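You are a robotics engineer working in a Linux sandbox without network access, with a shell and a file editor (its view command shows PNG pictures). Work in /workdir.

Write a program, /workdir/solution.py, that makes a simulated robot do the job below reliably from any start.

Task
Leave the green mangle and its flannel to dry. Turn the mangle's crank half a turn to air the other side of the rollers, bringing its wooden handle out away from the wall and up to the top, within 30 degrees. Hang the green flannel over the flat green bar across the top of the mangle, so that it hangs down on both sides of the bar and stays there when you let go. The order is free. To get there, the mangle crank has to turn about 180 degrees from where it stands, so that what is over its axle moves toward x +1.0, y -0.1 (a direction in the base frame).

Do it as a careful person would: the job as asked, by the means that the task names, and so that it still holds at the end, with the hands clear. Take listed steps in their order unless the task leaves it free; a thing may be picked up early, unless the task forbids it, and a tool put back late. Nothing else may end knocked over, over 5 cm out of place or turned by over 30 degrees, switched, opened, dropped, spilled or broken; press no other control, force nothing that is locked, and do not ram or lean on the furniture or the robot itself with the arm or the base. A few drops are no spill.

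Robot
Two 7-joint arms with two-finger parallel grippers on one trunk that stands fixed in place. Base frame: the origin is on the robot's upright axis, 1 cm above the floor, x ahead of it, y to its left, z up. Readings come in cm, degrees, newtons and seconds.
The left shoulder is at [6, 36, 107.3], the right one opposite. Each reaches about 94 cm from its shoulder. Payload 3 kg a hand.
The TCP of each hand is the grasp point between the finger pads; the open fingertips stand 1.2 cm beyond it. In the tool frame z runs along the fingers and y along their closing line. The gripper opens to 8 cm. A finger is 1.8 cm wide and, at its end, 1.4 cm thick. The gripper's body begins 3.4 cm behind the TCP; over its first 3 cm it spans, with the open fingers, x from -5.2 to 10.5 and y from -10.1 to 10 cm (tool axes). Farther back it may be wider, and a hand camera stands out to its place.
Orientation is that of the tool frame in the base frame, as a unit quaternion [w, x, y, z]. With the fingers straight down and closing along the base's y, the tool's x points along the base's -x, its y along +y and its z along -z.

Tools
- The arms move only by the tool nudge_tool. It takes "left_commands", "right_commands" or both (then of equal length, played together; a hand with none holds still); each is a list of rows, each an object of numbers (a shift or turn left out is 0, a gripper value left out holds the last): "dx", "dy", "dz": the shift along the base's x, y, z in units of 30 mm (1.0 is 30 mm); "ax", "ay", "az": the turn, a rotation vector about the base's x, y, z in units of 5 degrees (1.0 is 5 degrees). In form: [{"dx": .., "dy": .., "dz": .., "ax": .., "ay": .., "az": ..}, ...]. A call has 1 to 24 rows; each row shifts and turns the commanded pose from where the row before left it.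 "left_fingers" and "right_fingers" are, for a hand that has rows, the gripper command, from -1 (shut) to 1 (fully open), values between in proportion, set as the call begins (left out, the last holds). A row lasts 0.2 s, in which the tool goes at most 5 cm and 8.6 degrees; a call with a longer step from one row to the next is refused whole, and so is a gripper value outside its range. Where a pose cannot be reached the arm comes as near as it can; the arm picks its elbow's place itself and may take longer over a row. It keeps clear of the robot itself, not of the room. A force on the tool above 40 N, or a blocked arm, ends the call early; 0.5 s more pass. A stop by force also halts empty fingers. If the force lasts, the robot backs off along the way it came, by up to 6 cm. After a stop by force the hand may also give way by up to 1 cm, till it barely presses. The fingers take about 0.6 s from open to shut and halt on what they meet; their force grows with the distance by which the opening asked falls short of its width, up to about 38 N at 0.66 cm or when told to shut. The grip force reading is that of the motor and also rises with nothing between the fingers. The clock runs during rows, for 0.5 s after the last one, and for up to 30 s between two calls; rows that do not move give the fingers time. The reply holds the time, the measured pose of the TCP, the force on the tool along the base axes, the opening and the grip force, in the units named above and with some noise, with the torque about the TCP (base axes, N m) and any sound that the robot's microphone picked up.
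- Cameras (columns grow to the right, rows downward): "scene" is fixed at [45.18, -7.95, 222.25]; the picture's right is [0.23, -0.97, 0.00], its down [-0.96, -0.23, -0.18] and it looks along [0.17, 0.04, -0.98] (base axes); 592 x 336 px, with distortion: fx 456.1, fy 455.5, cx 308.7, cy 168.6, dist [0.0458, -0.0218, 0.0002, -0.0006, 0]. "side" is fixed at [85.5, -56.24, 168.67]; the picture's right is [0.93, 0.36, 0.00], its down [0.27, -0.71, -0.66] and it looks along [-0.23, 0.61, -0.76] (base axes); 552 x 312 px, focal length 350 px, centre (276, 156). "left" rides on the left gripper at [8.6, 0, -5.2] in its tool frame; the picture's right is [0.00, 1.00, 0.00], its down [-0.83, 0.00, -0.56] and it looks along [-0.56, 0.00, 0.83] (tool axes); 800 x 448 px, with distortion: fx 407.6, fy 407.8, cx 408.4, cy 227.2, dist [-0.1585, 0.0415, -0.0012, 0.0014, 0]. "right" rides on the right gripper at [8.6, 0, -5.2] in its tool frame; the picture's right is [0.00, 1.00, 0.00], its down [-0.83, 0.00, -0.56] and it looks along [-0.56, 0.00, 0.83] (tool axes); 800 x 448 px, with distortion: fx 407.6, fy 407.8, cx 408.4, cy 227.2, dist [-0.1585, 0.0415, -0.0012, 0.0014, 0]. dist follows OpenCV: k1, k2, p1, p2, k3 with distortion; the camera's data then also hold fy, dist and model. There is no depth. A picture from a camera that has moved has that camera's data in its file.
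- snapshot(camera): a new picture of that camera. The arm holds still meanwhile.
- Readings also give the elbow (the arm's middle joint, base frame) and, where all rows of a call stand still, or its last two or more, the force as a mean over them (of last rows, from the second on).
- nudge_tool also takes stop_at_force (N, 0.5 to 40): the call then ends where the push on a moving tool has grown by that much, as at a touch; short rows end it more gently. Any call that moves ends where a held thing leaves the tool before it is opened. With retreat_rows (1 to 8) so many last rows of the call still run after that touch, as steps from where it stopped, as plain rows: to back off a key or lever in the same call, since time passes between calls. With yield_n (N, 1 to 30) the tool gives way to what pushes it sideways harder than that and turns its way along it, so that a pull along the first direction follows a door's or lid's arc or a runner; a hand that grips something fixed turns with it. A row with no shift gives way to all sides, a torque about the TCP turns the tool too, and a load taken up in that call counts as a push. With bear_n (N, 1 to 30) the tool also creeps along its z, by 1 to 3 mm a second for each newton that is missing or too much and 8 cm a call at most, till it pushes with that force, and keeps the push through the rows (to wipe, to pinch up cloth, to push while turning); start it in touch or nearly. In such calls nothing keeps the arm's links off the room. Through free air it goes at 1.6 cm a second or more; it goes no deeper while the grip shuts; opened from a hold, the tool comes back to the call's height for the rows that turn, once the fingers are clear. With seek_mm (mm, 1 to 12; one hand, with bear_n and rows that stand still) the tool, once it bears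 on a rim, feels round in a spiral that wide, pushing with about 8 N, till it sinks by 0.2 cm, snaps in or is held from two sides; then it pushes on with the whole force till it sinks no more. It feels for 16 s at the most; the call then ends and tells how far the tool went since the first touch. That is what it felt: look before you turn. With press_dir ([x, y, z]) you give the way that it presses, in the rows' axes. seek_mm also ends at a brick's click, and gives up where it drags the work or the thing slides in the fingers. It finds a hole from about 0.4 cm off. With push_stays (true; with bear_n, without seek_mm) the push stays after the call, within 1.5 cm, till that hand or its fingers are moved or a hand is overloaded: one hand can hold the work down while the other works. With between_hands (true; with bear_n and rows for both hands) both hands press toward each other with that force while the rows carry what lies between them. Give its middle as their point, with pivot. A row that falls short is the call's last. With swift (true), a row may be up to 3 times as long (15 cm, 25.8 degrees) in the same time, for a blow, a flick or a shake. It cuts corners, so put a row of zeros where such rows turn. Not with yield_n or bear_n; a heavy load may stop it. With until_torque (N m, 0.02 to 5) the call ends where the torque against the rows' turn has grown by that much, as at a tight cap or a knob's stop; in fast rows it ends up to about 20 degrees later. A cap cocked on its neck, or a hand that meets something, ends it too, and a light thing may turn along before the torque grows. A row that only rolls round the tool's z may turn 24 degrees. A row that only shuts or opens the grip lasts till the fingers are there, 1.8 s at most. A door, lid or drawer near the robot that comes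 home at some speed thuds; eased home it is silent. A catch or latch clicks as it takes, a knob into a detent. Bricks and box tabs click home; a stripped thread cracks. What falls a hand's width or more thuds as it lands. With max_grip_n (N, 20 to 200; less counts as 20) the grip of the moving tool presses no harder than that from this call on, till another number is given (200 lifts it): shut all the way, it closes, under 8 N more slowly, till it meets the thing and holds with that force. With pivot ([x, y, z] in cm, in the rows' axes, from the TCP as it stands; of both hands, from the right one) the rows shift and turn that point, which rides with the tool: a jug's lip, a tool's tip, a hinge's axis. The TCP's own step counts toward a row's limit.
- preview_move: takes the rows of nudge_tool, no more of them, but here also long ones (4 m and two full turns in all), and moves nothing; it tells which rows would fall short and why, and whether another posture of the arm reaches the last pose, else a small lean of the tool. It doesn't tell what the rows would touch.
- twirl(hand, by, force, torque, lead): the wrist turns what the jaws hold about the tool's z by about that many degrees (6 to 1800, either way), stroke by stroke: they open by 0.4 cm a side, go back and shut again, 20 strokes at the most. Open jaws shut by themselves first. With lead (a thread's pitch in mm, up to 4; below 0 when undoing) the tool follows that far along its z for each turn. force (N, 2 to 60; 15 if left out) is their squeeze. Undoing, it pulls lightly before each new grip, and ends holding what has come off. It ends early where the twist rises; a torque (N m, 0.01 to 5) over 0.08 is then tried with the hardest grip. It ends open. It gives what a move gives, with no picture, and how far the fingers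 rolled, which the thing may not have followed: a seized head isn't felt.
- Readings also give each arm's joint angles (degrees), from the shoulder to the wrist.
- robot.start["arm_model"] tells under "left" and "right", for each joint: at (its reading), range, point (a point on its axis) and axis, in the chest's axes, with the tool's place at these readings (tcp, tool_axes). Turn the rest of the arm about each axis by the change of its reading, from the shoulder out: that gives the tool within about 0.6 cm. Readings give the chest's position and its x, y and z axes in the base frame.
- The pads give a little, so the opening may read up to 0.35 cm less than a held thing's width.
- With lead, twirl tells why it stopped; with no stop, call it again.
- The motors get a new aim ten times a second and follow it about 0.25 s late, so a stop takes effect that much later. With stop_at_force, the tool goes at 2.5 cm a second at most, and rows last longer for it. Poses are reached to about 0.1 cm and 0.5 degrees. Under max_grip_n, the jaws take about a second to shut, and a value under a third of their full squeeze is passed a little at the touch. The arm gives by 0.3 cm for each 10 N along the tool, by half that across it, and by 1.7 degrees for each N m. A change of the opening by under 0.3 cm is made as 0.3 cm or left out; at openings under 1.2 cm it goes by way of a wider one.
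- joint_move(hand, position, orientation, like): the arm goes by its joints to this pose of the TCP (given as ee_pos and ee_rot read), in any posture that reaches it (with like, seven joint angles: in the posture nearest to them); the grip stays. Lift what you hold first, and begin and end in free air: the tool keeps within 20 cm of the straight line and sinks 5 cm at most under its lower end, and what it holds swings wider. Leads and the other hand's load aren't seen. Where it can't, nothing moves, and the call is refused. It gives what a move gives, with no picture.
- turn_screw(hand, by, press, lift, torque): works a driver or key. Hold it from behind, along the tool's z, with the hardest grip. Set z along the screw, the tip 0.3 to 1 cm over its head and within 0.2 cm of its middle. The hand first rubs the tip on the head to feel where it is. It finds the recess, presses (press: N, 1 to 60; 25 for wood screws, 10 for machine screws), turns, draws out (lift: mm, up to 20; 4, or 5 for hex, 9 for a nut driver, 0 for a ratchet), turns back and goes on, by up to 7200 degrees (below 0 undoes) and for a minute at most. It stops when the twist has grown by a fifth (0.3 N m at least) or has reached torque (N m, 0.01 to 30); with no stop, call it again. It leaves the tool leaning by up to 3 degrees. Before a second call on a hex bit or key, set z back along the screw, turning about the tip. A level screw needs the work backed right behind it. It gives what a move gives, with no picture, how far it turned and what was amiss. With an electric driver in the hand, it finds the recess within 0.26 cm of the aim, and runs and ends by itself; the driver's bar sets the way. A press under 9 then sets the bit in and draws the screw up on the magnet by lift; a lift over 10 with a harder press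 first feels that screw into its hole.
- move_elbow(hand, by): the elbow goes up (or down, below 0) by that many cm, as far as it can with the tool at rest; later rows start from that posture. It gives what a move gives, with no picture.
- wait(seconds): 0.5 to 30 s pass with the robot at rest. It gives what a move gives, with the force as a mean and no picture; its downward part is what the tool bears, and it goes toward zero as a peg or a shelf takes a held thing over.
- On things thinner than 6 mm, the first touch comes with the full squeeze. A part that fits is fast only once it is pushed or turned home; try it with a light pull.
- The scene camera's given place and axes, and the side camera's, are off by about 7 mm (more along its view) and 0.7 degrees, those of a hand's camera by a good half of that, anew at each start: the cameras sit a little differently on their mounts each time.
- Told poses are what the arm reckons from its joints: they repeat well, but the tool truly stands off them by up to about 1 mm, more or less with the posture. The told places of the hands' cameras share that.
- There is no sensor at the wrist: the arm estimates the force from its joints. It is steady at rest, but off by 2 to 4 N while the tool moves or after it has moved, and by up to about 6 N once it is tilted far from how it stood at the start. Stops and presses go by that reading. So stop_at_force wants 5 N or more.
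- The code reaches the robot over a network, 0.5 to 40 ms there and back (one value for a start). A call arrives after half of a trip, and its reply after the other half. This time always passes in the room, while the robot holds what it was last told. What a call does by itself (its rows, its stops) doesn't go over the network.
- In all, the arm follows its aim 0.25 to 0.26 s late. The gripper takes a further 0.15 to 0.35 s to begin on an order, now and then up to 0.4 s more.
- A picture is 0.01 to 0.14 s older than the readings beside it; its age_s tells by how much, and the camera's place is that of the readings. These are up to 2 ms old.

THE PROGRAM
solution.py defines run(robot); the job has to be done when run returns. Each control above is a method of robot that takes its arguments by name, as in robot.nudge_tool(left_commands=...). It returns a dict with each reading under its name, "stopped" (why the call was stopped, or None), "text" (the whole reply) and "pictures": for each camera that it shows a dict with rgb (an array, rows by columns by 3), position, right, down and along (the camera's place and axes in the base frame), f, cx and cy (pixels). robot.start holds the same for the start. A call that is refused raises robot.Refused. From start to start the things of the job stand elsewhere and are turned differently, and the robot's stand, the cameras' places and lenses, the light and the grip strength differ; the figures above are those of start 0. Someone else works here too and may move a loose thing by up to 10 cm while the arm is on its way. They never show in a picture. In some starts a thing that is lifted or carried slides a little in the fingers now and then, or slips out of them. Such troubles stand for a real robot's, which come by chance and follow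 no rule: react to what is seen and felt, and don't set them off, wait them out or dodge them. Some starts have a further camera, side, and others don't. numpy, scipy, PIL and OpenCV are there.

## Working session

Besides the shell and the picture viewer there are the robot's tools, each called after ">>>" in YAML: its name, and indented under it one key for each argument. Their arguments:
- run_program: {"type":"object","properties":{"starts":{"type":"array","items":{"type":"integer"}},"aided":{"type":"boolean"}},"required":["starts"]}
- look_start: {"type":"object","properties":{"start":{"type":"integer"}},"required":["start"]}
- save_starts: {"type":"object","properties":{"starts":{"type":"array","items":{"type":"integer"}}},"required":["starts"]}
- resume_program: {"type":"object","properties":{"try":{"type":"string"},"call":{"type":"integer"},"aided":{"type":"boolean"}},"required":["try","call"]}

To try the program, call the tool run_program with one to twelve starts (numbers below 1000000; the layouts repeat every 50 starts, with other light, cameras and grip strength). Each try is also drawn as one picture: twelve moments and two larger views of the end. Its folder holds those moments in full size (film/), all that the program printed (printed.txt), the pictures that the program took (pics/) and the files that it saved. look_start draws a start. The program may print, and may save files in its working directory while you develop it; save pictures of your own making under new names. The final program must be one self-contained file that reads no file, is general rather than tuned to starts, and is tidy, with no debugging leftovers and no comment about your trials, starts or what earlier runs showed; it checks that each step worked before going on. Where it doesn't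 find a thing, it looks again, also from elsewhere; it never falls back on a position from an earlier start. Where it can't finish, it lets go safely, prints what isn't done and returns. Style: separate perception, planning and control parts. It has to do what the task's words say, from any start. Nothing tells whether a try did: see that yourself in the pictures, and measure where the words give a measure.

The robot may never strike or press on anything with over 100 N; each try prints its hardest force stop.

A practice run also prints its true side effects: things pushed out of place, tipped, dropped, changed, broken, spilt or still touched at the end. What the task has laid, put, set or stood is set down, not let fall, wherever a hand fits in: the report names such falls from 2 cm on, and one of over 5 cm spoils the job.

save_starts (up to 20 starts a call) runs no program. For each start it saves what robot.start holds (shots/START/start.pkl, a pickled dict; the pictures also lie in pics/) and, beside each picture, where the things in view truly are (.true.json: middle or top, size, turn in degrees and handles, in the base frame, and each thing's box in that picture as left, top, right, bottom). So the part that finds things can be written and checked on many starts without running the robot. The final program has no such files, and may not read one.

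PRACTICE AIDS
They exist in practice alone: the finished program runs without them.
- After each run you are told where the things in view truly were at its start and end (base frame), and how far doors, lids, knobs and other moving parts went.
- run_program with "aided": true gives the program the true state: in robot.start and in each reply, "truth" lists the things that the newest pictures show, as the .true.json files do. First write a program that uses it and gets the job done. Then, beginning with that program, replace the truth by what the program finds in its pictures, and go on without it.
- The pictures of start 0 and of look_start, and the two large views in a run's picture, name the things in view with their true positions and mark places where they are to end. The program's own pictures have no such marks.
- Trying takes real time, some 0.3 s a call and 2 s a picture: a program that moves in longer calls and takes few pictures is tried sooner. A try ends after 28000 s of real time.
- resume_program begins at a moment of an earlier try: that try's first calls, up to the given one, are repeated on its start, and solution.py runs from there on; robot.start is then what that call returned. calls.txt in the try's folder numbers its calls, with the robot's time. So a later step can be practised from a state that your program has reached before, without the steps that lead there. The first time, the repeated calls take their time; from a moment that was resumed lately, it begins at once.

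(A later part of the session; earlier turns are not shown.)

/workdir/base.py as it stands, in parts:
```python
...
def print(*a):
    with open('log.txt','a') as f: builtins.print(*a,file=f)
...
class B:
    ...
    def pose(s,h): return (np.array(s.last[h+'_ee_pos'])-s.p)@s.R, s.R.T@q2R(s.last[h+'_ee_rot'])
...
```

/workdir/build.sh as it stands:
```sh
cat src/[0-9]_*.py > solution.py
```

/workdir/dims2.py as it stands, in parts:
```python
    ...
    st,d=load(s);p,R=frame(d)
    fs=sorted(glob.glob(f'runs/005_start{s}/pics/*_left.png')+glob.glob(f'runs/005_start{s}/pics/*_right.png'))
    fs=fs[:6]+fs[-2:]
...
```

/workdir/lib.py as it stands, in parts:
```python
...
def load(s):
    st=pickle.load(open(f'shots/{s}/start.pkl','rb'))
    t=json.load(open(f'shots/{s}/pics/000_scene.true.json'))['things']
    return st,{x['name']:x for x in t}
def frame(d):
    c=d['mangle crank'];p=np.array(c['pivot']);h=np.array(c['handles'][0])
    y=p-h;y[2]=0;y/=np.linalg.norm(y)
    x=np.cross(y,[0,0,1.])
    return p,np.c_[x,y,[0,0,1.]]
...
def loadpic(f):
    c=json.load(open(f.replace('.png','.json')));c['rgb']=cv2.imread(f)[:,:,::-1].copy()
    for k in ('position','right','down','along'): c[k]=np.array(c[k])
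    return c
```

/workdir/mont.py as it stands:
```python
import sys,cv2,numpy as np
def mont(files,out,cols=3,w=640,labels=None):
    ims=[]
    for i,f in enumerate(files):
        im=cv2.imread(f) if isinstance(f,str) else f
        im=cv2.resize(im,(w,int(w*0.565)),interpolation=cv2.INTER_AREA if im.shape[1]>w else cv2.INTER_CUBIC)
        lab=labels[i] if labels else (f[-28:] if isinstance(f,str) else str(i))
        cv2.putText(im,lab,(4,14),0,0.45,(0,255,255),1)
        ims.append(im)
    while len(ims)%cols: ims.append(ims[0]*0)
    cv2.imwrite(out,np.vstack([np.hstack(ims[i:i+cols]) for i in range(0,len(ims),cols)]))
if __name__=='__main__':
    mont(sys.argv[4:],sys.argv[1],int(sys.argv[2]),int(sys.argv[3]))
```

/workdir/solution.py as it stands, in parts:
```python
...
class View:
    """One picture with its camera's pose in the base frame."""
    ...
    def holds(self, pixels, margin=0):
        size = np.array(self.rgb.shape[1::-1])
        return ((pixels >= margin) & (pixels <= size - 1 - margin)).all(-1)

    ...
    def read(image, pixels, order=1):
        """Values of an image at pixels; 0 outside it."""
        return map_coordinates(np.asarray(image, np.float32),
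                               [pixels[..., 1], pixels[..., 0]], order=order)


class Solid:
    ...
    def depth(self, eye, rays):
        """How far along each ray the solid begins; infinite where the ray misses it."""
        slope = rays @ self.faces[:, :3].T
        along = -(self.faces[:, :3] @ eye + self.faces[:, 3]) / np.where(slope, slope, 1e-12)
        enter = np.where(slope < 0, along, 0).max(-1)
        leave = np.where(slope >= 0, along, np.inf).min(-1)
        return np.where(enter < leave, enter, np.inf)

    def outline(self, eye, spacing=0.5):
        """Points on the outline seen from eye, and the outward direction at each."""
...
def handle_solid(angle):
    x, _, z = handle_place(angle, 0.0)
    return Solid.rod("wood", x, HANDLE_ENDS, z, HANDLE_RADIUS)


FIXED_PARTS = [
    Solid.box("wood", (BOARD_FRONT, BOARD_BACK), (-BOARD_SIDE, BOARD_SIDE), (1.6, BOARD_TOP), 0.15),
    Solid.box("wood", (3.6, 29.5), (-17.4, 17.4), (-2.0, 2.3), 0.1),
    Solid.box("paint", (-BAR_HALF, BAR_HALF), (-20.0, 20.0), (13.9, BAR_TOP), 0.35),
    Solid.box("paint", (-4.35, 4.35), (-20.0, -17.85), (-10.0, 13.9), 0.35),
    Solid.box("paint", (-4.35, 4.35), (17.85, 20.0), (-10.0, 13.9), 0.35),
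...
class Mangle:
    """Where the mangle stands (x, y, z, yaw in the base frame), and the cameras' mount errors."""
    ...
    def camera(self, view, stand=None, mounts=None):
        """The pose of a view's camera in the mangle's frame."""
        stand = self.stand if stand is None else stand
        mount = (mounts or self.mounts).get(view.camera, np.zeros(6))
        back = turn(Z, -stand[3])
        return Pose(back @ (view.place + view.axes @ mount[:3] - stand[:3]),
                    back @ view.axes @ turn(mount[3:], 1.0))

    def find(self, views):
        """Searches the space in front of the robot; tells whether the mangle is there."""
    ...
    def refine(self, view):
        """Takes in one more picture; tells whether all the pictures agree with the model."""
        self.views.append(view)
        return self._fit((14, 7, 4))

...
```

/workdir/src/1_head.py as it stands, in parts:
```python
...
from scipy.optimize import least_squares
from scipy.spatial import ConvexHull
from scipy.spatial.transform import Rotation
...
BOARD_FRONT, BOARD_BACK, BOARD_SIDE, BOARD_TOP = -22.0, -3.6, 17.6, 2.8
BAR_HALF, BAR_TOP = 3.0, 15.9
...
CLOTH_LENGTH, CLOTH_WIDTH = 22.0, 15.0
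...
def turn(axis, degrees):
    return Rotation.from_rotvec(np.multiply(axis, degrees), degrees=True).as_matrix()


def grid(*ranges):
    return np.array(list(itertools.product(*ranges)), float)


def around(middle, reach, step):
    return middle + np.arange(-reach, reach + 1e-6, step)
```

```bash
cd /workdir && python3 -c "
from lib import *
st,d=load(0)
print(st.keys())
for h in ('left','right'):
    a=st['arm_model'][h]
    print(a)
for s in range(40):
    st,d=load(s);p,R=frame(d);c=np.array(st['chest position'])
    print(s,((c+[6,36,0]-p)@R).round(0),((c+[6,-36,0]-p)@R).round(0),((np.array(st['left_ee_pos'])-p)@R).round(0),np.round(st['left_joint angles']),((np.array(st['right_ee_pos'])-p)@R).round(0))
"; grep -n "TURN\|left" runs/005_start16/printed.txt | cut -c1-220 | head -20
```

```text
dict_keys(['stopped', 'text', 'time', 'left_ee_pos', 'left_ee_rot', 'left_contact_force', 'left_wrist_torque', 'left_grip_width', 'left_finger_force', 'left_joint angles', 'left_elbow', 'right_ee_pos', 'right_ee_rot', 'right_contact_force', 'right_wrist_torque', 'right_grip_width', 'right_finger_force', 'right_joint angles', 'right_elbow', 'chest position', 'chest axes', 'pictures', 'arm_model'])
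{'at': [15.67, 1.01, 5.34, 95.06, -0.11, 83.9, 21.07], 'range': [[-164.0, 164.0], [-99.0, 99.0], [-164.0, 164.0], [6.0, 174.0], [-164.0, 164.0], [-33.0, 179.0], [-209.0, 119.0]], 'point': [[6.0, 36.0, 0.0], [6.0, 36.0, 0.0], [6.54, 35.85, 31.6], [14.24, 32.89, 31.45], [50.7, 18.9, 35.59], [50.7, 18.9, 35.59], [58.92, 15.74, 24.9]], 'axis': [[0.0, 0.0, -1.0], [0.2701, 0.9628, 0.0], [-0.017, 0.0048, -0.9998], [0.3585, 0.9335, -0.0016], [-0.9282, 0.3566, 0.1058], [0.3587, 0.9335, 0.0003], [-0.0005, -0.0001, 1.0]], 'slides': [False, False, False, False, False, False, False], 'tcp': [58.93, 15.74, 14.9], 'tool_axes': [[-1.0, -0.001, -0.0005], [-0.001, 1.0, 0.0001], [0.0005, 0.0001, -1.0]]}
{'at': [2.58, -2.36, 0.11, 96.88, -0.04, 85.3, 2.6], 'range': [[-164.0, 164.0], [-99.0, 99.0], [-164.0, 164.0], [6.0, 174.0], [-164.0, 164.0], [-33.0, 179.0], [-209.0, 119.0]], 'point': [[6.0, -36.0, 0.0], [6.0, -36.0, 0.0], [4.7, -36.06, 31.57], [12.93, -35.67, 31.91], [51.82, -33.84, 37.11], [51.82, -33.84, 37.11], [60.64, -33.43, 26.44]], 'axis': [[0.0, 0.0, 1.0], [-0.0451, 0.999, 0.0], [-0.0412, -0.0019, 0.9992], [-0.047, 0.9989, -0.0001], [0.9958, 0.0469, -0.0788], [-0.0471, 0.9989, -0.0007], [0.0032, -0.0005, -1.0]], 'slides': [False, False, False, False, False, False, False], 'tcp': [60.68, -33.44, 16.44], 'tool_axes': [[-1.0, -0.0017, -0.0032], [-0.0017, 1.0, -0.0005], [0.0032, -0.0005, -1.0]]}
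0 [-76.  23.  19.] [-71. -49.  19.] [-22.   7.  34.] [16.  1.  5. 95. -0. 84. 21.] [-16. -42.  36.]
1 [-69.  22.  19.] [-68. -50.  19.] [-12.   8.  36.] [ 9.  6.  6. 85. -1. 89. 15.] [-14. -45.  43.]
2 [-62.  21.  17.] [-70. -50.  17.] [-21.  12.  40.] [  1. -22.   4. 107.   1.  95.   5.] [-27. -32.  43.]
3 [-66.  25.  18.] [-67. -47.  18.] [-24.  11.  38.] [  7. -20.   8. 110.   3.  90.  14.] [-24. -38.  38.]
4 [-71.  23.  19.] [-76. -49.  19.] [-31.   9.  38.] [  6. -24.   7. 115.   3.  88.  13.] [-30. -37.  42.]
5 [-71.  28.  17.] [-76. -44.  17.] [-32.   3.  39.] [ 15. -17.  11. 104.   3.  92.  26.] [-35. -27.  42.]
6 [-65.  23.  18.] [-69. -49.  18.] [-9.  9. 38.] [ 6.  5.  4. 82. -0. 94. 11.] [-19. -32.  44.]
7 [-68.  25.  19.] [-64. -47.  19.] [-25.   1.  42.] [ 24. -10.   7.  96.   1.  94.  31.] [-18. -33.  36.]
8 [-72.  24.  18.] [-71. -48.  18.] [-17.   6.  36.] [14.  4.  6. 85. -0. 90. 20.] [-14. -37.  36.]
9 [-66.  20.  18.] [-72. -52.  18.] [-20.  14.  43.] [  3. -14.   0.  97.  -0.  97.   3.] [-23. -32.  36.]
10 [-65.  22.  18.] [-72. -50.  18.] [-21.   3.  39.] [  7. -13.   8. 102.   2.  91.  16.] [-21. -42.  39.]
11 [-66.  23.  18.] [-70. -49.  18.] [-19.   7.  37.] [  9. -12.   6. 104.   1.  87.  15.] [-16. -35.  41.]
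12 [-66.  21.  18.] [-62. -51.  18.] [-27.   7.  44.] [ 13. -21.   8. 101.   3.  99.  21.] [-21. -38.  42.]
13 [-69.  22.  18.] [-71. -50.  18.] [-16.  17.  37.] [ 3. -5.  0. 96.  0. 89.  3.] [-21. -45.  37.]
14 [-64.  26.  19.] [-65. -46.  19.] [-19.  11.  39.] [ 10. -13.   7. 102.   2.  90.  17.] [-15. -43.  41.]
15 [-67.  20.  17.] [-69. -52.  17.] [-20.   3.  36.] [ 11. -10.   6. 101.   1.  88.  17.] [-30. -36.  43.]
16 [-62.  18.  18.] [-70. -53.  18.] [-11.   6.  43.] [ 6. -1.  1. 82.  0. 99.  8.] [-25. -30.  39.]
17 [-70.  20.  18.] [-71. -52.  18.] [-18.  13.  36.] [ 5. -6.  2. 99.  0. 88.  7.] [-17. -45.  38.]
18 [-70.  26.  19.] [-74. -46.  19.] [-19.   8.  35.] [ 10.  -4.   6. 100.   0.  85.  16.] [-34. -30.  42.]
19 [-72.  26.  19.] [-76. -46.  19.] [-20.   8.  42.] [ 9.  1.  8. 82. -0. 97. 17.] [-26. -34.  40.]
20 [-68.  24.  18.] [-69. -48.  18.] [-10.  13.  35.] [ 7.  7.  4. 84. -0. 88. 11.] [-22. -32.  38.]
21 [-68.  21.  18.] [-75. -50.  18.] [-23.  13.  34.] [  5. -19.  -1. 115.  -0.  85.   5.] [-32. -31.  40.]
22 [-74.  23.  19.] [-66. -48.  19.] [-29.   0.  38.] [ 25. -11.   8. 103.   1.  88.  32.] [-30. -39.  43.]
23 [-76.  27.  19.] [-69. -44.  19.] [-22.  13.  36.] [16. -1.  5. 96.  0. 86. 21.] [-26. -38.  36.]
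24 [-68.  25.  18.] [-76. -47.  18.] [-21.   3.  41.] [11. -5.  7. 89.  1. 96. 18.] [-27. -41.  43.]
25 [-71.  29.  18.] [-66. -43.  18.] [-28.   5.  40.] [ 25. -10.   7.  97.   1.  93.  32.] [-20. -41.  40.]
26 [-65.  21.  18.] [-72. -51.  18.] [-14.  12.  45.] [  4.  -3.   0.  82.   0. 101.   4.] [-26. -39.  41.]
27 [-72.  28.  18.] [-63. -43.  18.] [-27.   6.  43.] [27. -8.  5. 92.  1. 96. 33.] [-17. -41.  36.]
28 [-72.  28.  19.] [-64. -43.  19.] [-28.   7.  42.] [ 25. -10.   7.  96.   1.  94.  31.] [-25. -35.  38.]
29 [-78.  20.  18.] [-69. -51.  18.] [-30.  10.  43.] [13. -9.  6. 91.  1. 98. 19.] [-23. -33.  38.]
30 [-69.  27.  19.] [-71. -45.  19.] [-25.   3.  44.] [18. -7.  9. 90.  1. 97. 27.] [-17. -45.  43.]
31 [-67.  21.  18.] [-73. -51.  18.] [-17.   6.  43.] [ 9. -4.  4. 87.  0. 97. 12.] [-30. -30.  42.]
32 [-69.  24.  19.] [-76. -48.  19.] [-25.  11.  37.] [  4. -18.   5. 111.   2.  87.   9.] [-28. -41.  43.]
33 [-65.  27.  19.] [-68. -45.  19.] [-17.   3.  36.] [15. -4.  9. 98.  1. 86. 24.] [-21. -33.  44.]
34 [-69.  25.  18.] [-78. -47.  18.] [-25.   4.  42.] [13. -9.  6. 92.  1. 97. 18.] [-26. -36.  36.]
35 [-65.  22.  19.] [-72. -50.  19.] [-17.  12.  43.] [  3. -10.   1.  94.   0.  96.   4.] [-21. -34.  36.]
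36 [-66.  25.  18.] [-70. -47.  18.] [-15.  15.  37.] [ 2. -6.  5. 97.  0. 88.  8.] [-29. -29.  44.]
37 [-68.  19.  19.] [-72. -53.  19.] [-23.  11.  38.] [ -1. -19.   6. 110.   2.  88.   5.] [-19. -38.  40.]
38 [-67.  27.  18.] [-72. -45.  18.] [-24.  11.  35.] [  7. -18.   9. 112.   3.  85.  14.] [-29. -31.  37.]
39 [-68.  21.  18.] [-73. -51.  18.] [-12.  10.  35.] [ 4.  2.  2. 91. -0. 88.  6.] [-26. -40.  36.]
12:TURN right t 10.2 p [ -9.78 -31.54 -10.05] z [ 0.49 -0.   -0.87] y [-0.87 -0.   -0.49] F [10.66  1.   -6.2 ] T [-0.22  0.43 -0.06] w 2.71 29.0 q [17.9, 38.0, 3.0, 112.2, -83.0, 8.8, 4.3] stop None []
20:TURN right t 18.0 p [-14.06 -31.51  -0.44] z [ 0.48  0.   -0.87] y [-0.87 -0.   -0.48] F [  4.67   5.25 -10.3 ] T [-0.34  0.53 -0.23] w 2.78 29.5 q [17.4, 19.9, 5.6, 127.5, -64.7, 10.7, -12.0] stop None []
28:TURN right t 25.8 p [-10.15 -31.49   9.82] z [ 0.49  0.   -0.87] y [-0.87 -0.   -0.49] F [-6.18  1.45 -2.4 ] T [-0.36  0.12 -0.22] w 2.72 28.6 q [15.3, 12.1, 10.1, 124.0, -35.0, 19.5, -40.9] stop None []
36:TURN right t 33.1 p [ -0.23 -31.4   13.95] z [ 0.48  0.   -0.88] y [-0.88 -0.   -0.48] F [-3.71  4.91  0.2 ] T [-0.54  0.6  -0.45] w 2.78 29.4 q [13.3, 23.1, 11.8, 101.9, -26.2, 30.0, -53.1] stop None []
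44: left t 41.4 p [-31.98  -0.07  18.71] z [ 0.84 -0.   -0.55] y [ 0.55 -0.    0.84] F [ 0.63  1.24 -1.4 ] T [-0.31 -0.2  -0.09] w 8.0 0.1 q [51.3, -56.8, -18.2, 173.7, -85.8, 47.4, 7.9] stop None []
45:   TEXT ['left hand out of reach, approached as far as the arm can: row 14 (row 14: joint 4 at its end (1 is at the shoulder); short by 1.4 cm and 3.0 degrees)']
49: left t 42.8 p [-24.97  -0.03  18.71] z [ 0.84  0.   -0.55] y [ 0.55 -0.    0.84] F [-1.05  0.51  0.2 ] T [-0.36 -0.11  0.02] w 8.0 0.1 q [50.8, -42.2, -27.4, 163.5, -97.4, 39.8, 12.8] stop None []
51: left t 44.3 p [-24.97  -0.03  18.7 ] z [ 0.84  0.   -0.55] y [ 0.55 -0.    0.84] F [-0.84  0.59  0.2 ] T [-0.35 -0.09  0.02] w 0.0 22.3 q [50.8, -42.2, -27.4, 163.5, -97.4, 39.8, 12.8] stop None []
55: left t 47.7 p [-16.02  -0.11  38.75] z [ 0.61 -0.   -0.8 ] y [ 0.8  -0.    0.61] F [-1.44  0.65 -0.1 ] T [-0.12 -0.14  0.07] w 0.0 21.8 q [65.8, -36.8, -34.1, 126.2, -48.7, 60.8, -36.8] stop None []
59: left t 49.3 p [-8.01 -0.05 42.87] z [ 0.21 -0.   -0.98] y [ 0.98 -0.    0.21] F [-1.15  1.53 -0.3 ] T [-0.25 -0.12  0.2 ] w 0.0 22.5 q [78.8, -3.8, -62.1, 86.2, -7.8, 84.5, -67.8] stop None []
63: left t 51.1 p [ 0.44 -0.17 41.51] z [ 0.13  0.   -0.99] y [ 0.99 -0.    0.13] F [-6.29  1.36 -1.6 ] T [-0.16 -0.78  0.17] w 0.0 21.8 q [48.1, 29.5, -60.8, 56.8, 25.7, 98.5, -85.5] stop stopped in row 5 (left hand): t
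64:   TEXT ['stopped in row 5 (left hand): the force on the tool passed its limit at 105 N (the readings are from after the stop); the commanded pose is now the measured one']
68: left t 56.1 p [ 5.47  0.07 20.36] z [ 0.57  0.   -0.82] y [0.82 0.   0.57] F [-0.04 -0.4  -0.4 ] T [-0.06 -0.04  0.38] w 0.0 0.1 q [67.1, 24.7, -61.7, 109.8, 24.0, 25.6, -88.3] stop None []
72: left t 57.1 p [ 5.47  0.06 20.36] z [ 0.57  0.   -0.82] y [0.82 0.   0.57] F [-0.03 -0.3  -0.5 ] T [-0.07 -0.04  0.37] w 2.0 0.2 q [67.1, 24.7, -61.7, 109.7, 24.0, 25.6, -88.3] stop None []
76: left t 59.9 p [-10.02   0.07  31.81] z [ 0.64 -0.   -0.77] y [0.77 0.   0.64] F [-0.06  0.41 -1.3 ] T [-0.15  0.06  0.02] w 2.0 0.0 q [135.6, 33.5, -126.6, 131.2, 26.6, 32.7, -88.3] stop None []
```

```bash
cd /workdir && cat > vm.py <<'EOF'
from lib import *
import solution as S,glob,sys
from mont import mont
ims=[];L=[]
for f in sys.argv[3:]:
    v=S.View('left',loadpic(f))
    im=v.rgb[:,:,::-1].astype(np.uint8).copy()
    c=v.masks['cloth'];im[c]=im[c]*.5+np.array([127,0,127])
    ims.append(im);L.append(f[5:])
mont(ims,'v/m.png',int(sys.argv[1]),int(sys.argv[2]),L)
EOF
python3 vm.py 4 500 $(for s in 0 1 2 3 5 6 7 28 29 34; do ls runs/005_start$s/pics/*.png | tail -2; done)
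```

```text
(no output)
```

View /workdir/v/m.png

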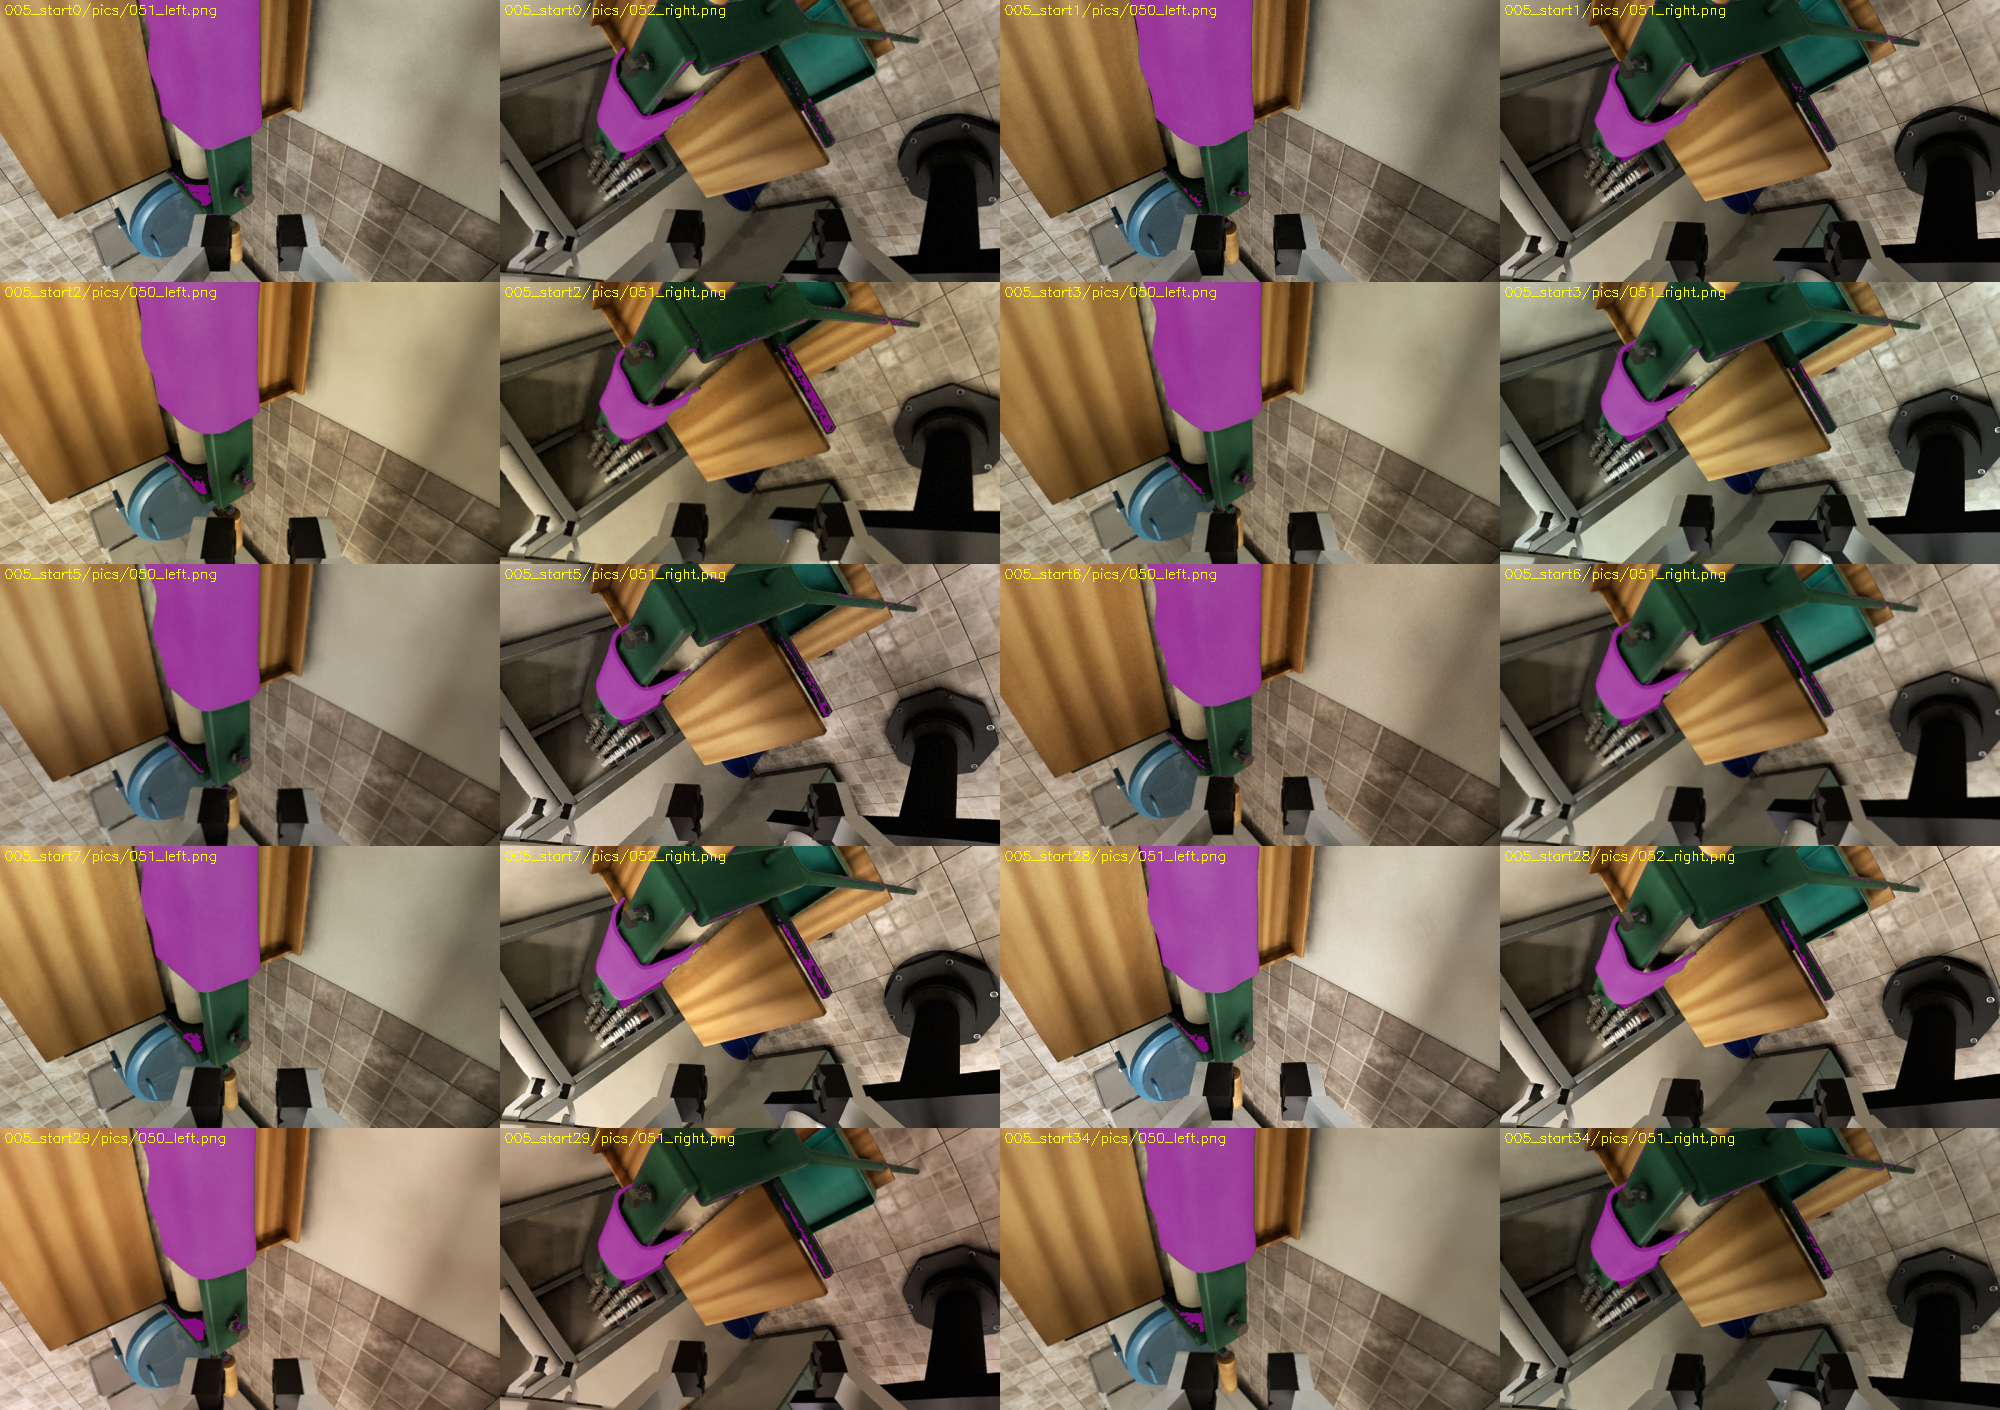

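```bash
cd /workdir && cat > src/3_things.py <<'EOF'

# ======================================================================================
# Perception: the crank and the flannel
# ======================================================================================

def crank_angle(view, pose):
    """The handle's angle as one picture shows it, or None."""
    wood = view.masks["wood"].astype(np.float32)

    def contrast(angle):
        points, outward = handle_solid(angle).outline(pose.place)
        return np.mean([view.read(wood, view.pixels(pose, points - gap * outward))
                        - view.read(wood, view.pixels(pose, points + gap * outward))
                        for gap in (0.15, 0.4, 0.7, 1.0)])

    rough = max(np.arange(-90.0, 270.0, 2.0), key=contrast)
    angle = max(around(rough, 2.0, 0.25), key=contrast)
    return angle if contrast(angle) > 0.35 else None


def in_sight(eye, points):
    """Which points the mangle does not hide."""
    return np.all([part.depth(eye, points - eye) > 1 for part in FIXED_PARTS], 0)


class Silhouette:
    """The flannel's patch in one picture."""

    def __init__(self, view, pose):
        self.view, self.pose = view, pose
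        cloth = cv2.morphologyEx(view.masks["cloth"].astype(np.uint8), cv2.MORPH_OPEN,
                                 np.ones((5, 5), np.uint8))
        labels = cv2.connectedComponents(cloth)[1]
        brightness = np.bincount(labels.ravel(), (cloth * view.rgb[..., 1]).ravel())
        self.mask = cloth * (labels == brightness.argmax()).astype(np.uint8)
        self.found = self.mask.sum() > 1000
        self.gap = cv2.distanceTransform(1 - self.mask, cv2.DIST_L2, 5)
        self.patch = 4.0 * np.argwhere(self.mask[::4, ::4])[:, ::-1]

    def shown(self, points):
        return (self.view.holds(self.view.pixels(self.pose, points))
                & in_sight(self.pose.place, points))

    def misses(self, points, shown):
        """In cm: from the shown points to the patch, and from the patch to the points."""
        pixels = self.view.pixels(self.pose, points)
        scale = np.linalg.norm(points.mean(0) - self.pose.place) / self.view.focal[0]
        return (scale * self.view.read(self.gap, pixels[shown]),
                np.maximum(scale * KDTree(pixels).query(self.patch)[0] - 0.35, 0))


Ledge = namedtuple("Ledge", "front back top")
BOARD = Ledge(BOARD_FRONT, np.inf, BOARD_TOP)
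BAR = Ledge(-BAR_HALF, BAR_HALF, BAR_TOP)


class Drape:
    """The flannel spread on a ledge and hanging over its edges.

    The shape is its middle (x, y) and its yaw as if it lay flat, and how steeply it comes to
    hang in front and behind.  Its points run from the front hem to the back hem.
    """

    SHEET = np.stack(np.meshgrid(around(0, CLOTH_LENGTH / 2, 0.5), around(0, CLOTH_WIDTH / 2, 0.5),
                                 indexing="ij"), -1)

    def __init__(self, ledge, shape):
        self.ledge, self.shape, self.misfit = ledge, shape, 1.0
        self.x, self.y, self.yaw, front_slope, back_slope = shape
        flat = self.SHEET @ turn(Z, self.yaw)[:2, :2].T + (self.x, self.y)
        run = around(ledge.front + 3.0, 30.0, 0.25)
        slope = np.radians(front_slope * self._bend(ledge.front - run)
                           - back_slope * self._bend(run - ledge.back))
        ahead, up = 0.25 * np.cumsum([np.cos(slope), np.sin(slope)], 1)
        level = len(run) // 2
        self.points = np.stack([np.interp(flat[..., 0], run, ahead - ahead[level] + run[level]),
                                flat[..., 1],
                                np.interp(flat[..., 0], run, up - up[level] + ledge.top + 0.7)], -1)

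    @staticmethod
    def _bend(past_edge):
        return 1 - np.exp(-(np.maximum(past_edge + 2.5, 0) / 4.0) ** 2)

    @classmethod
    def fit(cls, ledge, silhouettes, guesses):
        """The drape that explains the silhouettes best; misfit is the share that it doesn't."""
        def misses(shape, shown=None):
            points = cls(ledge, shape).points.reshape(-1, 3)
            shown = shown or [each.shown(points) for each in silhouettes]
            return [miss for each, part in zip(silhouettes, shown)
                    for miss in each.misses(points, part) if len(miss)]

        def costs(shape, shown=None):
            damped = [np.sqrt(np.log1p(miss ** 2) / len(miss)) for miss in misses(shape, shown)]
            return np.concatenate(damped + [0.001 * (shape[3:] - 70.0)])

        shape = min(guesses, key=lambda guess: np.sum(costs(guess) ** 2))
        for _ in range(3):
            points = cls(ledge, shape).points.reshape(-1, 3)
            shape = least_squares(costs, shape, x_scale=(1, 1, 5, 10, 10), ftol=1e-2, max_nfev=8,
                                  args=([each.shown(points) for each in silhouettes],)).x
        drape = cls(ledge, shape)
        drape.misfit = max(np.mean(miss > 0.6) for miss in misses(shape))
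        return drape

EOF
sed -i 's/from scipy.spatial import ConvexHull/from scipy.spatial import ConvexHull, KDTree/' src/1_head.py; sh build.sh
cat > tdrape.py <<'EOF'
from lib import *
import solution as S,glob,sys,time,re
from mont import mont
np.set_printoptions(precision=1,suppress=True,linewidth=200)
ims=[]
def draw(sil,d):
    im=sil.view.rgb[:,:,::-1].astype(np.uint8).copy();P=d.points
    for Q in (P[0],P[-1],P[:,0],P[:,-1],P[::4,::3].reshape(-1,3)):
        for u in sil.view.pixels(sil.pose,Q): cv2.circle(im,tuple((u+.5).astype(int)),2,(255,0,255),-1)
    return im
if __name__=='__main__':
  for s in (0,1,3,7,29):
    st,d=load(s);p,R=frame(d)
    fs=sorted(glob.glob(f'runs/005_start{s}/pics/*_left.png')+glob.glob(f'runs/005_start{s}/pics/*_right.png'))
    V=lambda f:S.View('left' if 'left' in f else 'right',loadpic(f))
    m=S.Mangle();m.find([S.View(k,st['pictures'][k]) for k in('left','right','scene')])
    e=lambda:np.r_[(m.stand[:3]-p)@R,m.stand[3]-np.degrees(np.arctan2(R[1,0],R[0,0]))].round(2).tolist()
    print(s,e(),m.refine(V(fs[3])),e(),[S.crank_angle(v,m.camera(v)) for v in map(V,fs[:6])])
    tr=[l for l in open(f'runs/005_start{s}/printed.txt') if 'flannel' in l]
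    for ledge,ff,g,t in ((S.BOARD,fs[3:4],S.grid([-18,-13],[-8,0,8],[-60,-30,0,30,60,90],[70],[70]),tr[0]),(S.BAR,fs[-2:],S.grid([-4,0,4],[-6,0,6],[0],[70],[70]),tr[-1])):
        t0=time.time();sil=[S.Silhouette(v,m.camera(v)) for v in map(V,ff)]
        D=S.Drape.fit(ledge,sil,g)
        print('  ',D.shape,round(D.misfit,3),D.points[[0,-1,-1,0],[0,0,-1,-1]].round(1).tolist(),round(time.time()-t0,1));print('      ',t[:150])
        if s in(0,3): ims+=[draw(x,D) for x in sil]
  mont(ims,'v/m.png',3,660)
EOF
python3 tdrape.py
```

```text
0 [-0.21, -0.19, -0.67, 0.18] True [-0.03, 0.1, -0.52, 0.32] [np.float64(1.5), np.float64(-0.75), np.float64(-2.75), None, np.float64(179.0), np.float64(177.25)]
   [-15.9   0.1  -4.5  74.6  70. ] 0.006 [[-24.9, -6.5, -1.2], [-5.5, -8.2, 3.5], [-4.3, 6.8, 3.5], [-24.6, 8.5, -0.0]] 0.4
         flannel [-15.76   0.14   2.7 ] [[-24.9, -7.2, -1.1], [-5.7, -8.0, 3.1], [-4.9, 7.0, 3.1], [-25.4, 7.6, 0.4]] {'top_z': 91.7, 'lies_open': 1.0}

   [-1.1  0.7 -6.3 97.9 53.5] 0.011 [[-3.9, -5.5, 6.9], [7.3, -7.9, 12.3], [8.3, 7.0, 11.0], [-4.1, 9.4, 8.5]] 0.5
         flannel [-0.75  0.54 12.9 ] [[6.0, -7.6, 13.5], [-3.9, -6.8, 5.4], [-4.3, 8.0, 5.8], [5.8, 7.2, 13.0]] {'top_z': 104.9, 'lies_open': 0.53}

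1 [-0.47, -0.11, 0.05, 0.19] True [-0.2, -0.1, 0.24, 0.37] [np.float64(0.0), np.float64(0.75), np.float64(2.5), None, np.float64(179.25), np.float64(182.25)]
   [-15.9   0.2  -3.8  72.7  70. ] 0.007 [[-25.0, -6.5, -1.0], [-5.4, -8.0, 3.5], [-4.4, 7.0, 3.5], [-24.7, 8.5, -0.1]] 0.4
         flannel [-15.7    0.19   2.7 ] [[-24.9, -7.2, -1.1], [-5.6, -8.0, 3.1], [-4.8, 7.0, 3.1], [-25.3, 7.7, 0.4]] {'top_z': 92.1, 'lies_open': 1.0}

   [-0.4  1.1 -4.5 89.9 82.4] 0.004 [[-5.0, -5.5, 8.0], [5.5, -7.2, 9.9], [5.6, 7.7, 8.7], [-5.0, 9.4, 9.2]] 0.6
         flannel [-0.91  0.79 13.3 ] [[5.4, -7.4, 11.6], [-4.7, -6.6, 7.0], [-5.0, 8.3, 7.5], [4.6, 7.4, 11.0]] {'top_z': 105.4, 'lies_open': 0.52}

3 [-0.21, 0.31, -0.03, 0.08] True [-0.09, 0.12, -0.21, 0.12] [np.float64(1.5), np.float64(1.25), np.float64(-1.25), np.float64(130.5), np.float64(179.75), np.float64(178.5)]
   [-15.9   0.3  -6.   72.9  70. ] 0.008 [[-25.1, -6.0, -1.2], [-5.7, -8.3, 3.5], [-4.1, 6.6, 3.5], [-24.5, 8.9, 0.2]] 0.3
         flannel [-15.7   0.2   2.7] [[-24.9, -7.2, -1.1], [-5.7, -8.1, 3.1], [-4.9, 6.9, 3.1], [-25.2, 7.7, 0.4]] {'top_z': 93.1, 'lies_open': 1.0}

   [  0.1   1.4  -2.2 100.1  62.1] 0.032 [[-3.8, -5.6, 8.5], [7.6, -6.5, 10.2], [7.9, 8.5, 9.7], [-3.9, 9.3, 9.1]] 0.5
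         flannel [ 0.   0.7 13.4] [[6.1, -7.2, 10.4], [-3.9, -6.8, 8.1], [-4.3, 7.9, 8.4], [4.5, 7.5, 10.2]] {'top_z': 106.6, 'lies_open': 0.5}

7 [-0.39, -0.23, 0.13, -0.22] True [0.04, -0.06, 0.02, -0.05] [None, np.float64(-0.5), np.float64(1.75), np.float64(134.0), np.float64(178.75), np.float64(181.25)]
   [-15.9   0.2  -4.1  70.7  70. ] 0.007 [[-25.1, -6.5, -0.9], [-5.4, -8.1, 3.5], [-4.4, 6.9, 3.5], [-24.7, 8.5, 0.1]] 0.3
         flannel [-15.63   0.16   2.6 ] [[-24.9, -7.1, -1.1], [-5.6, -8.0, 3.1], [-4.8, 7.1, 3.1], [-25.2, 7.7, 0.4]] {'top_z': 92.0, 'lies_open': 1.0}

   [-1.1  0.7 -0.2 96.7 56.2] 0.013 [[-4.1, -6.7, 7.7], [7.7, -6.8, 11.4], [7.7, 8.2, 11.4], [-4.1, 8.3, 7.7]] 0.5
         flannel [-0.73  0.56 12.9 ] [[6.1, -7.6, 13.5], [-3.8, -6.7, 5.4], [-4.1, 8.1, 5.8], [5.9, 7.2, 13.0]] {'top_z': 105.3, 'lies_open': 0.54}

29 [0.18, -0.11, -0.32, 0.07] True [0.05, 0.14, -0.29, 0.01] [np.float64(-2.25), np.float64(0.5), np.float64(-1.25), None, np.float64(179.0), np.float64(179.0)]
   [-15.9   0.3  -4.   75.1  70. ] 0.009 [[-24.9, -6.4, -1.1], [-5.4, -7.9, 3.5], [-4.4, 7.0, 3.5], [-24.6, 8.6, -0.1]] 0.4
         flannel [-15.73   0.11   2.7 ] [[-24.9, -7.2, -1.1], [-5.6, -8.0, 3.1], [-4.9, 7.0, 3.1], [-25.3, 7.6, 0.4]] {'top_z': 93.4, 'lies_open': 1.0}

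   [-0.6  1.4 -0.4 98.5 57.8] 0.031 [[-4.0, -6.0, 8.1], [7.8, -6.2, 10.9], [7.9, 8.8, 10.8], [-4.0, 9.0, 8.2]] 0.6
         flannel [ 0.13  0.62 13.4 ] [[5.8, -7.6, 10.4], [-4.0, -6.5, 8.2], [-4.6, 8.2, 8.7], [5.0, 7.2, 9.9]] {'top_z': 106.6, 'lies_open': 0.5}
```

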